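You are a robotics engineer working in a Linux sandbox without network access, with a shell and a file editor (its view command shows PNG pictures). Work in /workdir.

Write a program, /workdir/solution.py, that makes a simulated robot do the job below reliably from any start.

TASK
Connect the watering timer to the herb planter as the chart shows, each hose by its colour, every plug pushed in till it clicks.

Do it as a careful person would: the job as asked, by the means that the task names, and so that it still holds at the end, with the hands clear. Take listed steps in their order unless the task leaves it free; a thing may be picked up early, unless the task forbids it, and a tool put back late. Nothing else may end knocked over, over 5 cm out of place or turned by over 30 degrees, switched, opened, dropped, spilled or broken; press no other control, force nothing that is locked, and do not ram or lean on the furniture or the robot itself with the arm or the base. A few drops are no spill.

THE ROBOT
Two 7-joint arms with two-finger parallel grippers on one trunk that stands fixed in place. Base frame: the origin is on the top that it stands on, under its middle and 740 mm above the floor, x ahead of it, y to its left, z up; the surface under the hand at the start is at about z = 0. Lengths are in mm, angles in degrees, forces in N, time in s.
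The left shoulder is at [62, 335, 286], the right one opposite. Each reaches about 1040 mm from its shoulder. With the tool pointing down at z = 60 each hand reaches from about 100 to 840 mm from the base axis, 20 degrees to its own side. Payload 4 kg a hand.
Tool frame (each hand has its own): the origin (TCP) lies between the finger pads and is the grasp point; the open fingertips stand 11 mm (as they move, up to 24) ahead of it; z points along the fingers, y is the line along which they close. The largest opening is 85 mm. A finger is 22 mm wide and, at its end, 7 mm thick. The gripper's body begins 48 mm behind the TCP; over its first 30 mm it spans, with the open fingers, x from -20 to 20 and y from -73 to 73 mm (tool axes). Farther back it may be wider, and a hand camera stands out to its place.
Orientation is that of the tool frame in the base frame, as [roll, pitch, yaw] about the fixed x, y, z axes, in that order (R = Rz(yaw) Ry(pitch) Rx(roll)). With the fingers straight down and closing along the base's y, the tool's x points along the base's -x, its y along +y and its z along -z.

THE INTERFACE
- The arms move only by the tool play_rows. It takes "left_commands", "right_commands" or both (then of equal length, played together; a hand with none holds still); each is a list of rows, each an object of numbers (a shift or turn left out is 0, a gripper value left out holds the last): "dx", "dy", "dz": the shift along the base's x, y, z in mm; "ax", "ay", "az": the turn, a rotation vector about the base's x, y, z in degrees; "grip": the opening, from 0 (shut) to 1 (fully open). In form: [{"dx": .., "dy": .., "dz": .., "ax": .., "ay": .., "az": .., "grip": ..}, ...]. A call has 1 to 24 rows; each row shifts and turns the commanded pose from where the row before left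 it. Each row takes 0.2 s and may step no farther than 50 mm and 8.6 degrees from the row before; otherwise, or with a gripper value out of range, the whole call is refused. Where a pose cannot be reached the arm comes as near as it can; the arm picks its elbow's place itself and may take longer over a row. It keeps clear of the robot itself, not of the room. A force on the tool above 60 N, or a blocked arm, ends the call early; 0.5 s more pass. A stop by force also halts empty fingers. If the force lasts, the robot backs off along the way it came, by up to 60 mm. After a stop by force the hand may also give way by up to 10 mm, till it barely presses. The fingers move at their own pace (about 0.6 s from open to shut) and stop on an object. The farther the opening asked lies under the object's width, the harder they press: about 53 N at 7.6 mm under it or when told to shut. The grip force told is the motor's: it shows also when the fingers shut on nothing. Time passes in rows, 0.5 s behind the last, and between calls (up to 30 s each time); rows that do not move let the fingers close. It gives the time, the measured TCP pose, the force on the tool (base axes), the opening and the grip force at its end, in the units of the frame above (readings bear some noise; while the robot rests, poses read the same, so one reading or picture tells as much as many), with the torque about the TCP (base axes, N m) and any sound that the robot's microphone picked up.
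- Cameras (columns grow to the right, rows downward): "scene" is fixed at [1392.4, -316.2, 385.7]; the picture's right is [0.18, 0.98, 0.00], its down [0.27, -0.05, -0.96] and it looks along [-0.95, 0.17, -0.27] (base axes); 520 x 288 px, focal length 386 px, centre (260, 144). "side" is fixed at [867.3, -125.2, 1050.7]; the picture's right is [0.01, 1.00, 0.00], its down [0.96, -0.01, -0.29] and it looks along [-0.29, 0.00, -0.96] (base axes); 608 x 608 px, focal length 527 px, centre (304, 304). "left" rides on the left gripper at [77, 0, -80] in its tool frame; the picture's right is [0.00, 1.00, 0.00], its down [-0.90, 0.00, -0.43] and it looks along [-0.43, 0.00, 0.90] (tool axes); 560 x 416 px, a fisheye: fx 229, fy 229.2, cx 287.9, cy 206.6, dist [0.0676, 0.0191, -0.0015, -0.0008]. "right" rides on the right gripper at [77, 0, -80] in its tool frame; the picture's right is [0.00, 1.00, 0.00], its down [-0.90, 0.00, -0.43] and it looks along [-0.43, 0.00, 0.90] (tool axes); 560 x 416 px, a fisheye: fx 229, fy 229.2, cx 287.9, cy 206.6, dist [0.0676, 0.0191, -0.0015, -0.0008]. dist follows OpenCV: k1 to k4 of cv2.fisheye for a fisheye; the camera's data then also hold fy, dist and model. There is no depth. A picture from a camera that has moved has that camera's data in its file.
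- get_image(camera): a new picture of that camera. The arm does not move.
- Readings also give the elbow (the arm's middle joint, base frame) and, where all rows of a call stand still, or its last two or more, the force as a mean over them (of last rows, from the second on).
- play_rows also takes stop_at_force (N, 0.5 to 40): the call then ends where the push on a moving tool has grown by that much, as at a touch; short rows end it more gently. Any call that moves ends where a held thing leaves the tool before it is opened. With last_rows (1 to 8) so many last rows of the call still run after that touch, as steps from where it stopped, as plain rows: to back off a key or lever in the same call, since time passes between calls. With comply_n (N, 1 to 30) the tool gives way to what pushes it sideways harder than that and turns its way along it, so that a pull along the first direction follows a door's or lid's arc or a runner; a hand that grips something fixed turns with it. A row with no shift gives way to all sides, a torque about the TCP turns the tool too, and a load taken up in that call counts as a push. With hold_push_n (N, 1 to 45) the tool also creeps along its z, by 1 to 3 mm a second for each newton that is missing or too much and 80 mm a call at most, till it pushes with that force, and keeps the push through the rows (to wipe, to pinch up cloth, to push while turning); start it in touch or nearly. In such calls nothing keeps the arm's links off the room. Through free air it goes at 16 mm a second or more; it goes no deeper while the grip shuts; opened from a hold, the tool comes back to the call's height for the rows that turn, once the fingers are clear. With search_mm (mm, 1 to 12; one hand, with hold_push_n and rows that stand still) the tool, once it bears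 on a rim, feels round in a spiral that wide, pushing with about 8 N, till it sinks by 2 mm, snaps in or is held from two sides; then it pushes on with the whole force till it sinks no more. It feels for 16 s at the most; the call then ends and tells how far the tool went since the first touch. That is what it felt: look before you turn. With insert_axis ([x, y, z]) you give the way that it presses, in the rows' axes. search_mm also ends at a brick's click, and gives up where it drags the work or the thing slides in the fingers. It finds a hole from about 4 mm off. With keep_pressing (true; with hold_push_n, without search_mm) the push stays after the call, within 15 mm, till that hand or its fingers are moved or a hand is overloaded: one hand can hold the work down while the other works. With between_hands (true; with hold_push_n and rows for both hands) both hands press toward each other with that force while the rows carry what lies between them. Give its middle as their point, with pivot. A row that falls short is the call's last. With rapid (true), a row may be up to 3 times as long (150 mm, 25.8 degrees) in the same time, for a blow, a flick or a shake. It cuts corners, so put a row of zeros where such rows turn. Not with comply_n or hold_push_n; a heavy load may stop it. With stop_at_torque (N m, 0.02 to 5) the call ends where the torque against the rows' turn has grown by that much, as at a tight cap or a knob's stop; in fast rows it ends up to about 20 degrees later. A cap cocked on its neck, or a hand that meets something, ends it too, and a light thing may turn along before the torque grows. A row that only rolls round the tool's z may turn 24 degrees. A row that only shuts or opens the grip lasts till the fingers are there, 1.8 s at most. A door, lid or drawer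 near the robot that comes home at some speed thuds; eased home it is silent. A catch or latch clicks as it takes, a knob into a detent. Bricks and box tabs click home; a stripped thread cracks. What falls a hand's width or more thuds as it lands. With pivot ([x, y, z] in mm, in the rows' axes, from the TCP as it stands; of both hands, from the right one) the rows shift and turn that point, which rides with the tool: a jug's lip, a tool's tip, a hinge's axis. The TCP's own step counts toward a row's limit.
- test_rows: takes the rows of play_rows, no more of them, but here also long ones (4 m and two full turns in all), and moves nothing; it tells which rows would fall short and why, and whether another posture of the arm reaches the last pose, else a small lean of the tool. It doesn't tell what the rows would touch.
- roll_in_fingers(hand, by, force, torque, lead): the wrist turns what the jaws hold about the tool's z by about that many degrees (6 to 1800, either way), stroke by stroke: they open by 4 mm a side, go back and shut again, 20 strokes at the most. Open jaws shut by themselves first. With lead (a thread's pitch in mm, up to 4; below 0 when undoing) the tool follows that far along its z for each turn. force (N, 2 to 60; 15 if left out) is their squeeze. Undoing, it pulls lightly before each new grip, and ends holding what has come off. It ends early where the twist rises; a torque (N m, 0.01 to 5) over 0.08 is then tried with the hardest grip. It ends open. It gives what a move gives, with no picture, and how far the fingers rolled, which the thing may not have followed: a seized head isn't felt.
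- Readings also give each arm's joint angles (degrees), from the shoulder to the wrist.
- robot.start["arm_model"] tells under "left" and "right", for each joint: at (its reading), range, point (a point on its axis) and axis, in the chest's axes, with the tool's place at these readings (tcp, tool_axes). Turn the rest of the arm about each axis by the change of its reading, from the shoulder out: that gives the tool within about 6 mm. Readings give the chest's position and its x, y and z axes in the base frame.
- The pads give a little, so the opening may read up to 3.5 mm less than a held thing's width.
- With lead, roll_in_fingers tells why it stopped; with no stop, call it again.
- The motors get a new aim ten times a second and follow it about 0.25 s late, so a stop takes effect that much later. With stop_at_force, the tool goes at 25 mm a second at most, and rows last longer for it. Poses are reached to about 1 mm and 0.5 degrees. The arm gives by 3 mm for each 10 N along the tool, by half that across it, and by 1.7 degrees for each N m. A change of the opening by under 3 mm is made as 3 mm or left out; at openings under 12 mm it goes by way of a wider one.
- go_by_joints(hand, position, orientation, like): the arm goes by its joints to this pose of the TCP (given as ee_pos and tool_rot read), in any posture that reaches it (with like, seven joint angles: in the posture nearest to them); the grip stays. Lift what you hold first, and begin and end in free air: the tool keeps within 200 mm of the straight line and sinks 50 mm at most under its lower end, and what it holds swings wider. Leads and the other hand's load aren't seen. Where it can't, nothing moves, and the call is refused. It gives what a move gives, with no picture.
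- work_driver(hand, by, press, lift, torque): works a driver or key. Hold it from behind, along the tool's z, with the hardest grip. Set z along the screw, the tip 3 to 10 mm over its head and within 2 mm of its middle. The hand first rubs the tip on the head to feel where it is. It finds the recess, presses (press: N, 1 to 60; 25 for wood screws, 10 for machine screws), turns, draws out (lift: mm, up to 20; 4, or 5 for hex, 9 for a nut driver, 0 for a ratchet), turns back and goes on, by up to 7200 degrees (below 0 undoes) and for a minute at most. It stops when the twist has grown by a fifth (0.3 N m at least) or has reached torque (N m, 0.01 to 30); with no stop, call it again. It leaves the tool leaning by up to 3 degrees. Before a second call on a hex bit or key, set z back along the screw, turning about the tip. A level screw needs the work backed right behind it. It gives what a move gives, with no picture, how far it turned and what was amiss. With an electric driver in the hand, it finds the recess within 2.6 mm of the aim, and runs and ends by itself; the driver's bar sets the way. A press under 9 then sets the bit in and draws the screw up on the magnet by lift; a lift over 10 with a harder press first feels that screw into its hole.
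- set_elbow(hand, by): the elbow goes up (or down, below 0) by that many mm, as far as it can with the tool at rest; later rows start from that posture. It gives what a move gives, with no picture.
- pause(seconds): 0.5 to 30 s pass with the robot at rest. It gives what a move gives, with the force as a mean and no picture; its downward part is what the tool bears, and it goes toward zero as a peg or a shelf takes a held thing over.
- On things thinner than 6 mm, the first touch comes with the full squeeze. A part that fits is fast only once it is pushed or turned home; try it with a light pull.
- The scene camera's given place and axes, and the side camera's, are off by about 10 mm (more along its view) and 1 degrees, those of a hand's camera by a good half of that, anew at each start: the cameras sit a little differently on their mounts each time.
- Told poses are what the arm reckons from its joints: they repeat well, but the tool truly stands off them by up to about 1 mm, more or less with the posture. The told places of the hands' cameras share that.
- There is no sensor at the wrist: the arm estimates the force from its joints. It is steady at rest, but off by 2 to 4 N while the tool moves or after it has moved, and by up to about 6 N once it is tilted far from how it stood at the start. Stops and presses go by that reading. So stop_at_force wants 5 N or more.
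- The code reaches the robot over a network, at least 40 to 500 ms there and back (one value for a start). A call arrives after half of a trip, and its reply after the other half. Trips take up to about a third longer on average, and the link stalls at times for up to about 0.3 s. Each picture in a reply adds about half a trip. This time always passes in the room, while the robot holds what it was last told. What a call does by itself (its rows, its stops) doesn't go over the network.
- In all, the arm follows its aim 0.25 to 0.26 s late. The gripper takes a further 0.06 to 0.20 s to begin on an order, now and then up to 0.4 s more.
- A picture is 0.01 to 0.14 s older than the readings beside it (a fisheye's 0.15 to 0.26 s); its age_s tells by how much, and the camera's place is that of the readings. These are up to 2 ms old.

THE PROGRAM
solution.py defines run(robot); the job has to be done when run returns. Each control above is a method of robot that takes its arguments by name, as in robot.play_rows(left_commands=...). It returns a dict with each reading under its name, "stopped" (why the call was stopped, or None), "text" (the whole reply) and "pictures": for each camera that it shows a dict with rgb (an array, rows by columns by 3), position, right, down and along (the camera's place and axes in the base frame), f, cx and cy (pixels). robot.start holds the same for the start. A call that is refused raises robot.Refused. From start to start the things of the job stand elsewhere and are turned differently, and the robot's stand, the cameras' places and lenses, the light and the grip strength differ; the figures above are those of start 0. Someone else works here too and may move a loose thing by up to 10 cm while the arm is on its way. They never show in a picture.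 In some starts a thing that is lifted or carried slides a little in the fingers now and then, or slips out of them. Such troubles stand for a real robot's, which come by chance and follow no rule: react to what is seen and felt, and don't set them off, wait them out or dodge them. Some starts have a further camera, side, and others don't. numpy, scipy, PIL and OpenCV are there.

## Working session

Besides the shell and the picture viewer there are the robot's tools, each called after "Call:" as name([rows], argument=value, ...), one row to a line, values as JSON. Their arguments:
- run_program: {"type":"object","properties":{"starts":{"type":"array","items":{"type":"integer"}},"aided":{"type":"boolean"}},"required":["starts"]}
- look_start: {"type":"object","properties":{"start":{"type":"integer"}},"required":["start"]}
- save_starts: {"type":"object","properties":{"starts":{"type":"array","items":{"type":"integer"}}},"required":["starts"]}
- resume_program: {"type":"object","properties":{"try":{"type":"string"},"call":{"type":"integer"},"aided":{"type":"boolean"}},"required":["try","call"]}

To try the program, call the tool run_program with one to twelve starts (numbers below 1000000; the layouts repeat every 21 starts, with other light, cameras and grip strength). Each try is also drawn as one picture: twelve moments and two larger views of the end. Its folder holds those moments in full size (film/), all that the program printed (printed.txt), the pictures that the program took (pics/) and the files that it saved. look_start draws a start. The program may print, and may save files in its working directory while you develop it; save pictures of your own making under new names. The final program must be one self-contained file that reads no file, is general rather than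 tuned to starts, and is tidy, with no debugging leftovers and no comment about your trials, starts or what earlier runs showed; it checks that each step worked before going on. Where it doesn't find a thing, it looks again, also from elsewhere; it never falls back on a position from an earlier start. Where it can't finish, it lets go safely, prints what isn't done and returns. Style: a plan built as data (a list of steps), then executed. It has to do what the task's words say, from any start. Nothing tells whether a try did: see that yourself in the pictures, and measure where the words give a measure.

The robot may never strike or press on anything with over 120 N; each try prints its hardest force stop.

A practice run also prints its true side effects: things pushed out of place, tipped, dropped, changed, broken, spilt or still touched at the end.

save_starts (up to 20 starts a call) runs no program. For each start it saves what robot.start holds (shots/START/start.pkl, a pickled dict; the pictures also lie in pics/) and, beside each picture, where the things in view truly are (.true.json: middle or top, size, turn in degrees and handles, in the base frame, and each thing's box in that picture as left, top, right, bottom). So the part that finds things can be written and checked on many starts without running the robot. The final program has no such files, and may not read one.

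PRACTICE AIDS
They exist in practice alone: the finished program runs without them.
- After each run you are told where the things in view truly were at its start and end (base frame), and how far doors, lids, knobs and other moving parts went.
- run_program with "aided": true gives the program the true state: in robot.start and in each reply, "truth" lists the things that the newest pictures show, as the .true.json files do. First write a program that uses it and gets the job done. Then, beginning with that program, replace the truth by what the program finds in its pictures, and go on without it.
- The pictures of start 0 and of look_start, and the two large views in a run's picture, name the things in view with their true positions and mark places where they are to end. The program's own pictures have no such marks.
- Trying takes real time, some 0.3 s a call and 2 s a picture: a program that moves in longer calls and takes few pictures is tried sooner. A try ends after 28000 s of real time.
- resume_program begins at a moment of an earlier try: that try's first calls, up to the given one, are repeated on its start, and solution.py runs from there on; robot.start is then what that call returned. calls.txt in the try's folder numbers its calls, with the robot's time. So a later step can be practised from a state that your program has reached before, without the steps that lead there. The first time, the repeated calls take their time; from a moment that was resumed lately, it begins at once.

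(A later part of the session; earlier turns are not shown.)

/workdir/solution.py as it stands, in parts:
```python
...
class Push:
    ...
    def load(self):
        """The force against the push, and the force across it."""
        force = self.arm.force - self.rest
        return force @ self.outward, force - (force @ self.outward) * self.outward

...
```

View /workdir/dev/a.png

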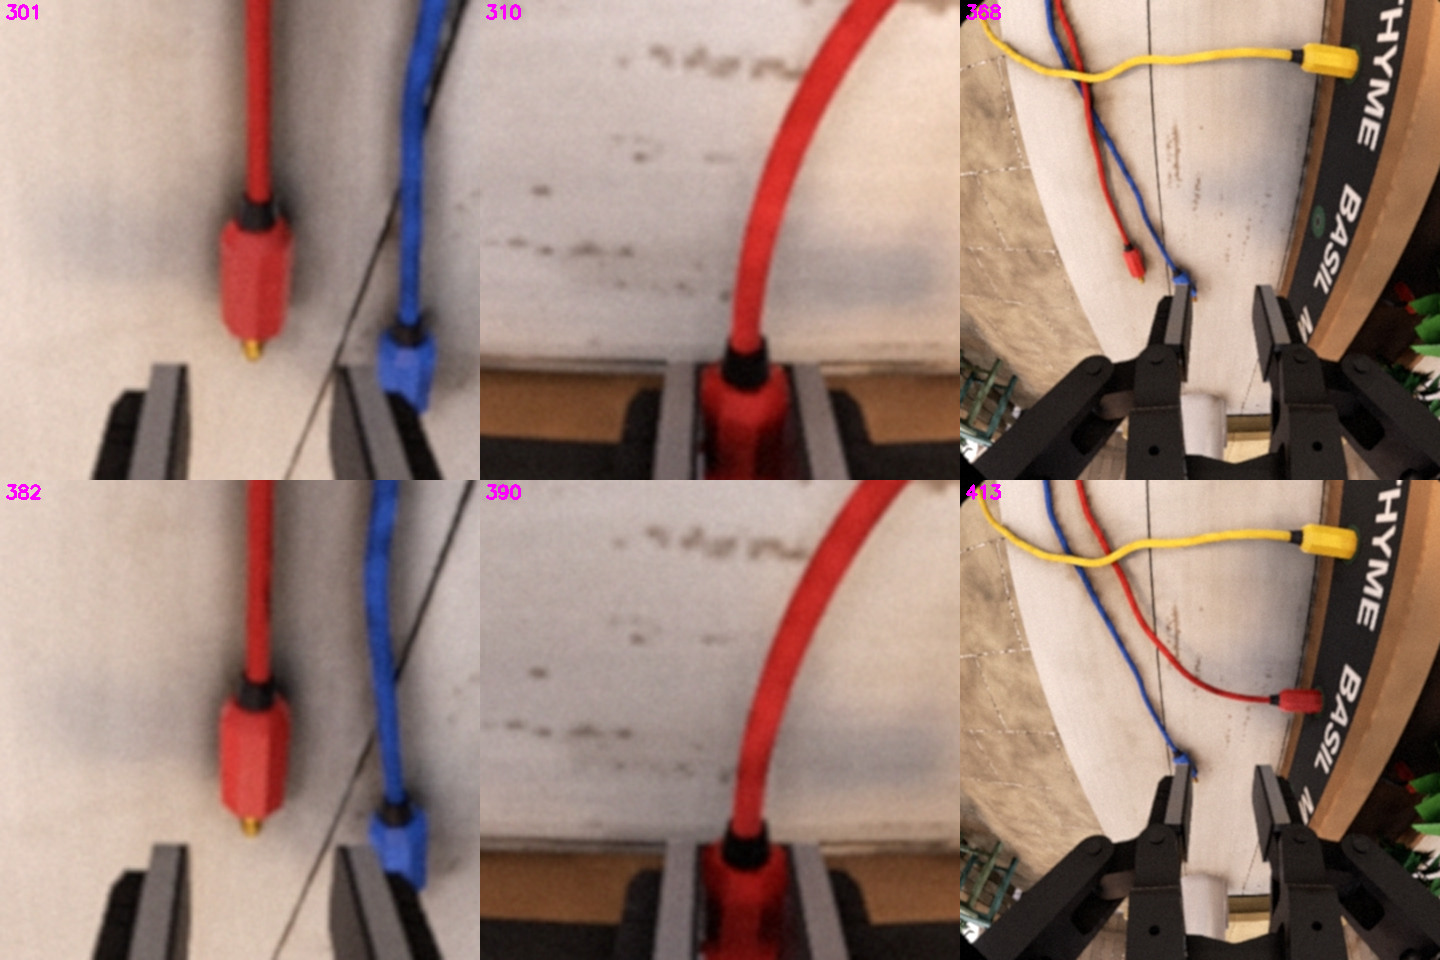

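Call:
run_program(starts=[1050,1051,1054,1055,1056,1058,1059,1061,1063,1057,1067,1053])

```text
start 1050: the program ran to its end; ended at 488 s after 287 calls; force stops 0; side effects: none; picture: runs/025_start1050/film.png
truly, at the start (base frame, mm): red hose middle [571.0, -129.0, 3.0]; red hose plug middle [784.0, -350.0, 8.0], turned -136.0 degrees; red hose plug middle [359.0, 92.0, 8.0], turned -136.0 degrees; blue hose middle [527.0, -3.0, 3.0]; blue hose plug middle [755.0, -207.0, 8.0], turned -132.0 degrees; blue hose plug middle [298.0, 202.0, 8.0], turned -132.0 degrees; yellow hose middle [448.0, -53.0, 3.0]; yellow hose plug middle [644.0, -289.0, 8.0], turned -140.0 degrees; yellow hose plug middle [252.0, 183.0, 8.0], turned -140.0 degrees; watering chart middle [397.0, -503.0, 133.0], turned 140.0 degrees
truly, at the end (base frame, mm): red hose middle [552.0, -108.0, 21.0]; red hose plug middle [607.0, -340.0, 45.0], turned 135.0 degrees; red hose plug middle [324.0, -58.0, 45.0], turned -45.0 degrees; blue hose middle [484.0, -63.0, 27.0]; blue hose plug middle [565.0, -298.0, 45.0], turned 136.0 degrees; blue hose plug middle [247.0, 20.0, 45.0], turned -45.0 degrees; yellow hose middle [549.0, -68.0, 15.0]; yellow hose plug middle [523.0, -255.0, 45.0], turned 135.0 degrees; yellow hose plug middle [402.0, -135.0, 45.0], turned -45.0 degrees; watering chart middle [397.0, -503.0, 133.0], turned 140.0 degrees
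All plugs are in, as the chart shows.

start 1051: the program ran to its end; ended at 530 s after 301 calls; force stops 0; side effects: none; picture: runs/025_start1051/film.png
truly, at the start (base frame, mm): red hose middle [520.0, -208.0, 3.0]; red hose plug middle [738.0, -424.0, 8.0], turned -135.0 degrees; red hose plug middle [302.0, 7.0, 8.0], turned -135.0 degrees; blue hose middle [468.0, -115.0, 3.0]; blue hose plug middle [691.0, -326.0, 8.0], turned -133.0 degrees; blue hose plug middle [246.0, 96.0, 8.0], turned -133.0 degrees; yellow hose middle [455.0, -271.0, 3.0]; yellow hose plug middle [640.0, -515.0, 8.0], turned -143.0 degrees; yellow hose plug middle [270.0, -26.0, 8.0], turned -143.0 degrees; watering chart middle [331.0, -617.0, 133.0], turned 148.0 degrees
truly, at the end (base frame, mm): red hose middle [478.0, -180.0, 17.0]; red hose plug middle [536.0, -411.0, 45.0], turned 135.0 degrees; red hose plug middle [254.0, -128.0, 45.0], turned -45.0 degrees; blue hose middle [411.0, -135.0, 22.0]; blue hose plug middle [494.0, -369.0, 45.0], turned 136.0 degrees; blue hose plug middle [176.0, -51.0, 45.0], turned -45.0 degrees; yellow hose middle [497.0, -149.0, 19.0]; yellow hose plug middle [452.0, -326.0, 45.0], turned 135.0 degrees; yellow hose plug middle [331.0, -206.0, 45.0], turned -45.0 degrees
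All plugs are in, as the chart shows.

start 1054: the program ran to its end; ended at 598 s after 338 calls; force stops 0; side effects: none; picture: runs/025_start1054/film.png
truly, at the start (base frame, mm): red hose middle [375.0, -78.0, 5.0]; red hose plug middle [595.0, -290.0, 8.0], turned -133.0 degrees; red hose plug middle [153.0, 132.0, 8.0], turned -132.0 degrees; blue hose middle [481.0, -155.0, 3.0]; blue hose plug middle [702.0, -363.0, 8.0], turned -135.0 degrees; blue hose plug middle [230.0, 18.0, 8.0], turned -123.0 degrees; yellow hose middle [324.0, -146.0, 3.0]; yellow hose plug middle [527.0, -376.0, 8.0], turned -139.0 degrees; yellow hose plug middle [121.0, 84.0, 8.0], turned -139.0 degrees; watering chart middle [288.0, -511.0, 133.0], turned 145.0 degrees
truly, at the end (base frame, mm): red hose middle [482.0, -179.0, 21.0]; red hose plug middle [536.0, -411.0, 45.0], turned 135.0 degrees; red hose plug middle [254.0, -128.0, 45.0], turned -46.0 degrees; blue hose middle [414.0, -133.0, 27.0]; blue hose plug middle [494.0, -368.0, 45.0], turned 136.0 degrees; blue hose plug middle [176.0, -51.0, 45.0], turned -46.0 degrees; yellow hose middle [483.0, -144.0, 15.0]; yellow hose plug middle [452.0, -326.0, 45.0], turned 135.0 degrees; yellow hose plug middle [331.0, -206.0, 45.0], turned -45.0 degrees; watering chart middle [288.0, -511.0, 133.0], turned 145.0 degrees
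timer, yellow hose: its plug has to be taken anew to suit the socket
planter, red hose: its plug has to be taken anew to suit the socket
All plugs are in, as the chart shows.

start 1055: the program ran to its end; ended at 574 s after 319 calls; force stops 0; side effects: none; picture: runs/025_start1055/film.png
truly, at the start (base frame, mm): red hose middle [413.0, -172.0, 3.0]; red hose plug middle [583.0, -426.0, 8.0], turned -146.0 degrees; red hose plug middle [245.0, 83.0, 8.0], turned -141.0 degrees; blue hose middle [481.0, -102.0, 4.0]; blue hose plug middle [642.0, -354.0, 8.0], turned -160.0 degrees; blue hose plug middle [283.0, 128.0, 8.0], turned -142.0 degrees; yellow hose middle [489.0, -159.0, 5.0]; yellow hose plug middle [735.0, -335.0, 8.0], turned -123.0 degrees; yellow hose plug middle [238.0, 9.0, 8.0], turned -114.0 degrees; watering chart middle [363.0, -624.0, 133.0], turned 123.0 degrees
truly, at the end (base frame, mm): red hose middle [479.0, -179.0, 19.0]; red hose plug middle [536.0, -411.0, 45.0], turned 135.0 degrees; red hose plug middle [254.0, -128.0, 45.0], turned -45.0 degrees; blue hose middle [414.0, -133.0, 27.0]; blue hose plug middle [494.0, -368.0, 45.0], turned 136.0 degrees; blue hose plug middle [176.0, -50.0, 45.0], turned -45.0 degrees; yellow hose middle [489.0, -143.0, 18.0]; yellow hose plug middle [452.0, -326.0, 45.0], turned 135.0 degrees; yellow hose plug middle [332.0, -205.0, 45.0], turned -45.0 degrees
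timer, red hose: its plug has to be taken anew to suit the socket
All plugs are in, as the chart shows.

start 1056: the program ran to its end; ended at 555 s after 346 calls; force stops 0; side effects: none; picture: runs/025_start1056/film.png
truly, at the start (base frame, mm): red hose middle [514.0, -208.0, 3.0]; red hose plug middle [744.0, -410.0, 8.0], turned -131.0 degrees; red hose plug middle [284.0, -5.0, 8.0], turned -131.0 degrees; blue hose middle [482.0, -99.0, 3.0]; blue hose plug middle [698.0, -316.0, 8.0], turned -135.0 degrees; blue hose plug middle [266.0, 119.0, 8.0], turned -135.0 degrees; yellow hose middle [407.0, -210.0, 3.0]; yellow hose plug middle [611.0, -438.0, 8.0], turned -138.0 degrees; yellow hose plug middle [204.0, 19.0, 8.0], turned -138.0 degrees; watering chart middle [294.0, -598.0, 133.0], turned 130.0 degrees
truly, at the end (base frame, mm): red hose middle [481.0, -180.0, 19.0]; red hose plug middle [536.0, -411.0, 45.0], turned 135.0 degrees; red hose plug middle [254.0, -128.0, 45.0], turned -45.0 degrees; blue hose middle [414.0, -134.0, 29.0]; blue hose plug middle [494.0, -369.0, 45.0], turned 136.0 degrees; blue hose plug middle [176.0, -50.0, 45.0], turned -45.0 degrees; yellow hose middle [489.0, -144.0, 17.0]; yellow hose plug middle [452.0, -326.0, 45.0], turned 135.0 degrees; yellow hose plug middle [331.0, -206.0, 45.0], turned -45.0 degrees
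timer, yellow hose: its plug has to be taken anew to suit the socket
planter, yellow hose: its plug has to be taken anew to suit the socket
All plugs are in, as the chart shows.

start 1058: the program ran to its end; ended at 717 s after 393 calls; force stops 0; side effects: none; picture: runs/025_start1058/film.png
truly, at the start (base frame, mm): red hose middle [454.0, -184.0, 3.0]; red hose plug middle [697.0, -370.0, 8.0], turned -130.0 degrees; red hose plug middle [195.0, -22.0, 8.0], turned -126.0 degrees; blue hose middle [325.0, -148.0, 6.0]; blue hose plug middle [532.0, -364.0, 8.0], turned -119.0 degrees; blue hose plug middle [176.0, 118.0, 8.0], turned -151.0 degrees; yellow hose middle [442.0, -218.0, 5.0]; yellow hose plug middle [626.0, -463.0, 8.0], turned -144.0 degrees; yellow hose plug middle [257.0, 26.0, 8.0], turned -144.0 degrees; watering chart middle [278.0, -514.0, 133.0], turned 144.0 degrees
truly, at the end (base frame, mm): red hose middle [469.0, -180.0, 19.0]; red hose plug middle [536.0, -411.0, 45.0], turned 135.0 degrees; red hose plug middle [254.0, -128.0, 45.0], turned -45.0 degrees; blue hose middle [414.0, -137.0, 19.0]; blue hose plug middle [494.0, -369.0, 45.0], turned 136.0 degrees; blue hose plug middle [177.0, -50.0, 45.0], turned -46.0 degrees; yellow hose middle [498.0, -151.0, 20.0]; yellow hose plug middle [452.0, -326.0, 45.0], turned 135.0 degrees; yellow hose plug middle [331.0, -206.0, 45.0], turned -45.0 degrees
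timer, yellow hose: its plug has to be taken anew to suit the socket
timer, blue hose: its plug has to be taken anew to suit the socket
planter, yellow hose: a finger came down on something beside its plug
planter, yellow hose: a finger came down on something beside its plug
planter, red hose: its plug has to be taken anew to suit the socket
All plugs are in, as the chart shows.

start 1059: the program ran to its end; ended at 602 s after 365 calls; force stops 0; side effects: none; picture: runs/025_start1059/film.png
truly, at the start (base frame, mm): red hose middle [354.0, -166.0, 5.0]; red hose plug middle [633.0, -251.0, 9.0], turned -91.0 degrees; red hose plug middle [136.0, 36.0, 9.0], turned -147.0 degrees; blue hose middle [487.0, -183.0, 3.0]; blue hose plug middle [718.0, -383.0, 8.0], turned -131.0 degrees; blue hose plug middle [255.0, 18.0, 8.0], turned -131.0 degrees; yellow hose middle [405.0, -236.0, 3.0]; yellow hose plug middle [604.0, -462.0, 8.0], turned -128.0 degrees; yellow hose plug middle [211.0, -2.0, 8.0], turned -139.0 degrees; watering chart middle [352.0, -648.0, 133.0], turned 121.0 degrees
truly, at the end (base frame, mm): red hose middle [467.0, -175.0, 23.0]; red hose plug middle [536.0, -411.0, 45.0], turned 135.0 degrees; red hose plug middle [254.0, -128.0, 45.0], turned -45.0 degrees; blue hose middle [417.0, -138.0, 28.0]; blue hose plug middle [494.0, -369.0, 45.0], turned 136.0 degrees; blue hose plug middle [176.0, -50.0, 45.0], turned -46.0 degrees; yellow hose middle [490.0, -149.0, 16.0]; yellow hose plug middle [452.0, -326.0, 45.0], turned 135.0 degrees; yellow hose plug middle [331.0, -206.0, 45.0], turned -44.0 degrees
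timer, yellow hose: its plug has to be taken anew to suit the socket
planter, yellow hose: its plug has to be taken anew to suit the socket
planter, red hose: its plug has to be taken anew to suit the socket
All plugs are in, as the chart shows.

start 1061: the program ran to its end; ended at 548 s after 324 calls; force stops 0; side effects: none; picture: runs/025_start1061/film.png
truly, at the start (base frame, mm): red hose middle [354.0, -160.0, 5.0]; red hose plug middle [617.0, -291.0, 8.0], turned -99.0 degrees; red hose plug middle [118.0, 28.0, 8.0], turned -124.0 degrees; blue hose middle [503.0, -206.0, 5.0]; blue hose plug middle [761.0, -370.0, 8.0], turned -122.0 degrees; blue hose plug middle [249.0, -35.0, 8.0], turned -126.0 degrees; yellow hose middle [420.0, -133.0, 3.0]; yellow hose plug middle [589.0, -387.0, 8.0], turned -140.0 degrees; yellow hose plug middle [249.0, 120.0, 8.0], turned -146.0 degrees; watering chart middle [315.0, -643.0, 133.0], turned 147.0 degrees
truly, at the end (base frame, mm): red hose middle [479.0, -178.0, 19.0]; red hose plug middle [536.0, -411.0, 45.0], turned 135.0 degrees; red hose plug middle [254.0, -128.0, 45.0], turned -45.0 degrees; blue hose middle [413.0, -136.0, 25.0]; blue hose plug middle [494.0, -369.0, 45.0], turned 135.0 degrees; blue hose plug middle [176.0, -50.0, 45.0], turned -46.0 degrees; yellow hose middle [502.0, -159.0, 18.0]; yellow hose plug middle [452.0, -326.0, 45.0], turned 135.0 degrees; yellow hose plug middle [332.0, -205.0, 45.0], turned -45.0 degrees
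planter, red hose: its plug has to be taken anew to suit the socket
All plugs are in, as the chart shows.

start 1063: the program ran to its end; ended at 614 s after 339 calls; force stops 0; side effects: none; picture: runs/025_start1063/film.png
truly, at the start (base frame, mm): red hose middle [510.0, -161.0, 3.0]; red hose plug middle [730.0, -374.0, 8.0], turned -134.0 degrees; red hose plug middle [290.0, 53.0, 8.0], turned -134.0 degrees; blue hose middle [477.0, -98.0, 4.0]; blue hose plug middle [671.0, -335.0, 8.0], turned -142.0 degrees; blue hose plug middle [282.0, 137.0, 8.0], turned -141.0 degrees; yellow hose middle [389.0, -171.0, 3.0]; yellow hose plug middle [601.0, -392.0, 8.0], turned -136.0 degrees; yellow hose plug middle [177.0, 51.0, 8.0], turned -136.0 degrees; watering chart middle [310.0, -578.0, 133.0], turned 145.0 degrees
truly, at the end (base frame, mm): red hose middle [483.0, -180.0, 21.0]; red hose plug middle [536.0, -411.0, 45.0], turned 135.0 degrees; red hose plug middle [254.0, -128.0, 45.0], turned -45.0 degrees; blue hose middle [414.0, -134.0, 27.0]; blue hose plug middle [494.0, -368.0, 45.0], turned 136.0 degrees; blue hose plug middle [177.0, -50.0, 45.0], turned -46.0 degrees; yellow hose middle [474.0, -137.0, 16.0]; yellow hose plug middle [452.0, -326.0, 45.0], turned 135.0 degrees; yellow hose plug middle [331.0, -206.0, 45.0], turned -44.0 degrees
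timer, blue hose: its plug has to be taken anew to suit the socket
timer, blue hose: its plug has to be taken anew to suit the socket
All plugs are in, as the chart shows.

start 1057: the program ran to its end; ended at 642 s after 381 calls; force stops 0; side effects: none; picture: runs/025_start1057/film.png
truly, at the start (base frame, mm): red hose middle [567.0, -124.0, 7.0]; red hose plug middle [807.0, -309.0, 8.0], turned -121.0 degrees; red hose plug middle [369.0, 105.0, 8.0], turned -152.0 degrees; blue hose middle [516.0, -29.0, 6.0]; blue hose plug middle [691.0, -279.0, 10.0], turned -59.0 degrees; blue hose plug middle [315.0, 204.0, 8.0], turned -151.0 degrees; yellow hose middle [514.0, -41.0, 5.0]; yellow hose plug middle [784.0, -122.0, -22.0], turned -92.0 degrees; yellow hose plug middle [275.0, 139.0, 8.0], turned -127.0 degrees; watering chart middle [298.0, -491.0, 133.0], turned 134.0 degrees
truly, at the end (base frame, mm): red hose middle [532.0, -104.0, 23.0]; red hose plug middle [607.0, -340.0, 45.0], turned 136.0 degrees; red hose plug middle [324.0, -58.0, 45.0], turned -45.0 degrees; blue hose middle [484.0, -59.0, 27.0]; blue hose plug middle [565.0, -297.0, 45.0], turned -45.0 degrees; blue hose plug middle [247.0, 20.0, 45.0], turned 135.0 degrees; yellow hose middle [493.0, -70.0, 27.0]; yellow hose plug middle [522.0, -256.0, 45.0], turned 135.0 degrees; yellow hose plug middle [402.0, -135.0, 45.0], turned -44.0 degrees; watering chart middle [298.0, -491.0, 133.0], turned 134.0 degrees
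timer, yellow hose: neither its plug nor its hose could be taken
timer, yellow hose: its plug lay where it could not be taken
timer, blue hose: its plug slid in the fingers
All plugs are in, as the chart shows.

start 1067: the program ran to its end; ended at 596 s after 376 calls; force stops 0; side effects: none; picture: runs/025_start1067/film.png
truly, at the start (base frame, mm): red hose middle [434.0, -60.0, 3.0]; red hose plug middle [638.0, -289.0, 8.0], turned -138.0 degrees; red hose plug middle [230.0, 168.0, 8.0], turned -138.0 degrees; blue hose middle [520.0, -228.0, 3.0]; blue hose plug middle [765.0, -413.0, 8.0], turned -128.0 degrees; blue hose plug middle [279.0, -42.0, 8.0], turned -134.0 degrees; yellow hose middle [375.0, -130.0, 5.0]; yellow hose plug middle [579.0, -346.0, 8.0], turned -120.0 degrees; yellow hose plug middle [194.0, 112.0, 8.0], turned -135.0 degrees; watering chart middle [351.0, -582.0, 133.0], turned 120.0 degrees
truly, at the end (base frame, mm): red hose middle [514.0, -141.0, 24.0]; red hose plug middle [572.0, -376.0, 45.0], turned 136.0 degrees; red hose plug middle [289.0, -93.0, 45.0], turned -45.0 degrees; blue hose middle [447.0, -102.0, 20.0]; blue hose plug middle [529.0, -333.0, 45.0], turned 136.0 degrees; blue hose plug middle [211.0, -15.0, 45.0], turned -45.0 degrees; yellow hose middle [535.0, -118.0, 16.0]; yellow hose plug middle [487.0, -291.0, 45.0], turned 135.0 degrees; yellow hose plug middle [367.0, -171.0, 45.0], turned -45.0 degrees; watering chart middle [351.0, -582.0, 133.0], turned 120.0 degrees
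timer, yellow hose: its plug has to be taken anew to suit the socket
planter, blue hose: its plug lay where it could not be taken
planter, blue hose: its plug has to be taken anew to suit the socket
All plugs are in, as the chart shows.

start 1053: the program ran to its end; ended at 626 s after 370 calls; force stops 0; side effects: none; picture: runs/025_start1053/film.png
truly, at the start (base frame, mm): red hose middle [519.0, -201.0, 5.0]; red hose plug middle [778.0, -340.0, 8.0], turned -103.0 degrees; red hose plug middle [298.0, 5.0, 8.0], turned -131.0 degrees; blue hose middle [544.0, -157.0, 3.0]; blue hose plug middle [723.0, -404.0, 8.0], turned -146.0 degrees; blue hose plug middle [341.0, 72.0, 8.0], turned -139.0 degrees; yellow hose middle [451.0, -95.0, 5.0]; yellow hose plug middle [712.0, -250.0, 8.0], turned -115.0 degrees; yellow hose plug middle [205.0, 87.0, 8.0], turned -126.0 degrees; watering chart middle [395.0, -538.0, 133.0], turned 149.0 degrees
truly, at the end (base frame, mm): red hose middle [545.0, -112.0, 23.0]; red hose plug middle [607.0, -340.0, 45.0], turned -44.0 degrees; red hose plug middle [324.0, -57.0, 45.0], turned 135.0 degrees; blue hose middle [486.0, -64.0, 22.0]; blue hose plug middle [565.0, -297.0, 45.0], turned 136.0 degrees; blue hose plug middle [246.0, 20.0, 45.0], turned -45.0 degrees; yellow hose middle [568.0, -79.0, 19.0]; yellow hose plug middle [523.0, -255.0, 45.0], turned 135.0 degrees; yellow hose plug middle [402.0, -135.0, 45.0], turned -45.0 degrees; watering chart middle [395.0, -538.0, 133.0], turned 149.0 degrees
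timer, yellow hose: its plug slid in the fingers
planter, yellow hose: its plug has to be taken anew to suit the socket
planter, red hose: its plug has to be taken anew to suit the socket
All plugs are in, as the chart shows.
```

```bash
cd /workdir; for d in runs/024_* runs/025_*; do cmp -s $d/solution.py solution.py && echo -n "same " || echo -n "DIFF:$d "; done; echo; grep -n -i -E "\btrial|debug|truth|open\(|pickle|TODO|start [0-9]|layout|earlier" solution.py; echo "--"; grep -n "^import\|^from\|print(" solution.py; echo "--"; cat runs/024_*/printed.txt runs/025_*/printed.txt | sed 's/^[a-z]*, [a-z]* hose: //' | sort | uniq -c
cd runs/025_start1058; python - <<'E'
import json,glob,numpy as np,cv2
L=[]
for f in sorted(glob.glob('pics/*_left.json')):
    j=json.load(open(f))
    if j['position'][2]<150 and int(f[5:8])>100: L.append(f[5:8]); print(f[5:8],np.round(j['position']).astype(int).tolist(),end='; ')
T=[]
for n in L[:3]:
    c=cv2.resize(cv2.imread(f'pics/{n}_left.png')[60:360,140:440],(450,450),interpolation=cv2.INTER_CUBIC); cv2.putText(c,n,(5,18),0,.6,(255,0,255),2); T.append(c)
cv2.imwrite('/workdir/dev/a.png',np.hstack(T))
E
```

```text
same same same same same same same same same same same same same same same same same same same same same same same same 
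407:    layout = np.array([(x, row * BAR_PITCH) for row in range(3) for x in (0, BAR_LENGTH)])
413:        mapping = cv2.findHomography(layout, ends)[0]
415:            miss = np.abs(cv2.perspectiveTransform(layout[None], mapping)[0] - ends).max()
613:        def misses(trial):
614:            priors = [(trial[2] - PLUG_RADIUS) / 10.0, trial[4] / 25.0, 3.0 * trial[5]]
615:            return np.concatenate([shape.misses(plug_at(trial), trial[5], blur) for shape in shapes] + [priors])
--
8:from contextlib import suppress
9:from dataclasses import dataclass, field
10:from itertools import combinations, permutations, product
12:import cv2
13:import numpy as np
14:from scipy.optimize import least_squares
15:from scipy.spatial.transform import Rotation
1149:            print(f"{step.box.name}, {step.colour} hose: {trouble}")
1211:                print(f"Not done: the {arm.name} hand is not back at its rest place: {trouble}.")
1214:                print(f"Not done: {step}: {step.trouble}.")
1216:            print("All plugs are in, as the chart shows.")
1224:        print(f"Not done: no hose is connected, as {trouble}.")
--
     24 All plugs are in, as the chart shows.
      2 a finger came down on something beside its plug
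      1 its plug did not click
     35 its plug has to be taken anew to suit the socket
      5 its plug lay where it could not be taken
      2 its plug slid in the fingers
      1 neither its plug nor its hose could be taken
258 [275, 162, 115]; 276 [257, 5, 129]; 292 [265, -2, 103]; 301 [438, -100, 95]; 333 [245, 66, 134]; 355 [343, -17, 129]; 364 [349, -33, 121]; 398 [275, -8, 129]; 407 [271, 44, 121]; 
```

View /workdir/runs/025_start1058/film.png

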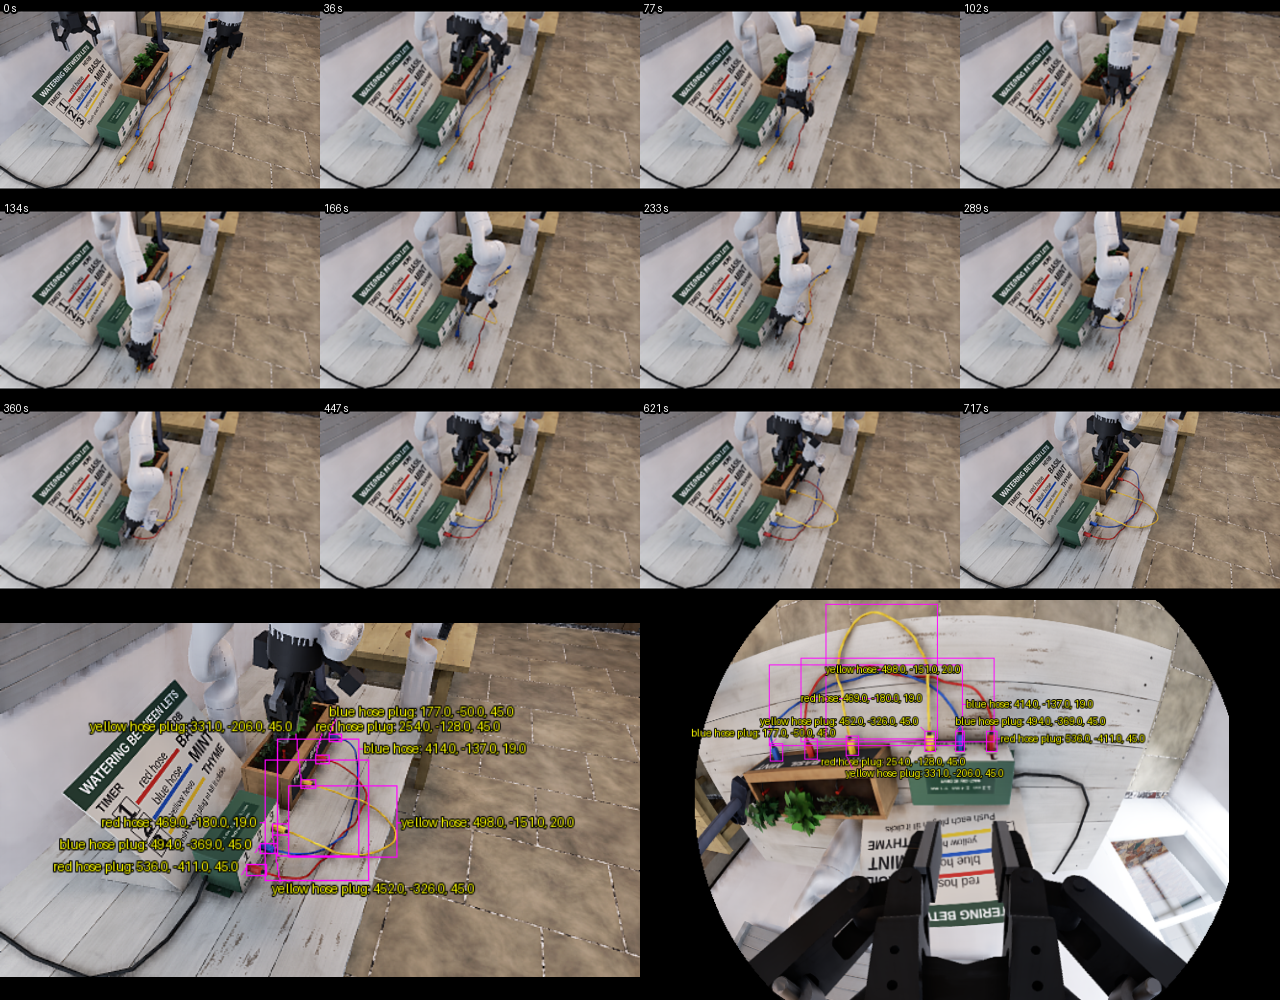

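View /workdir/dev/a.png

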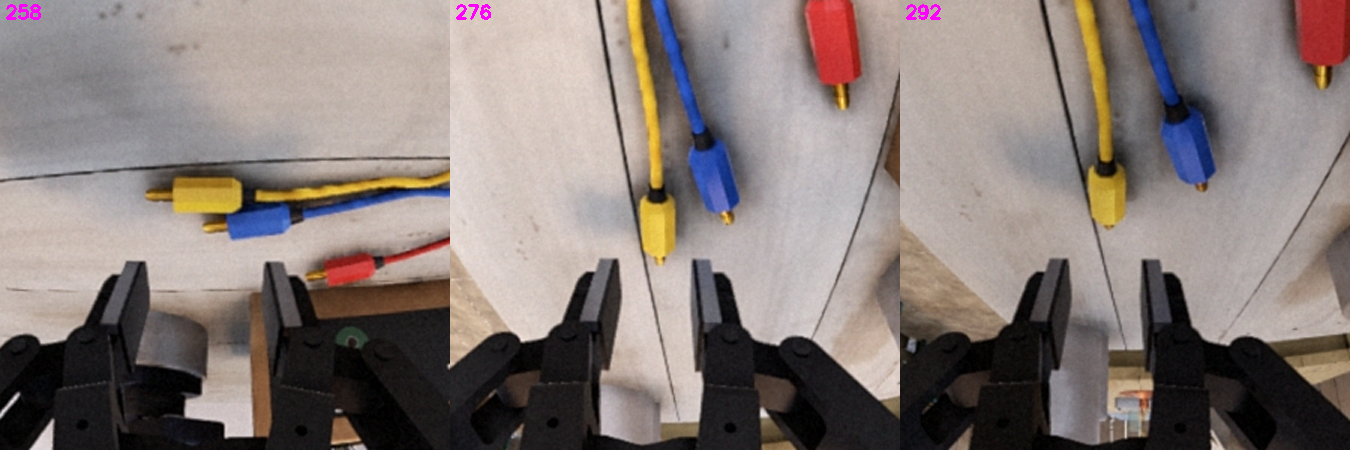

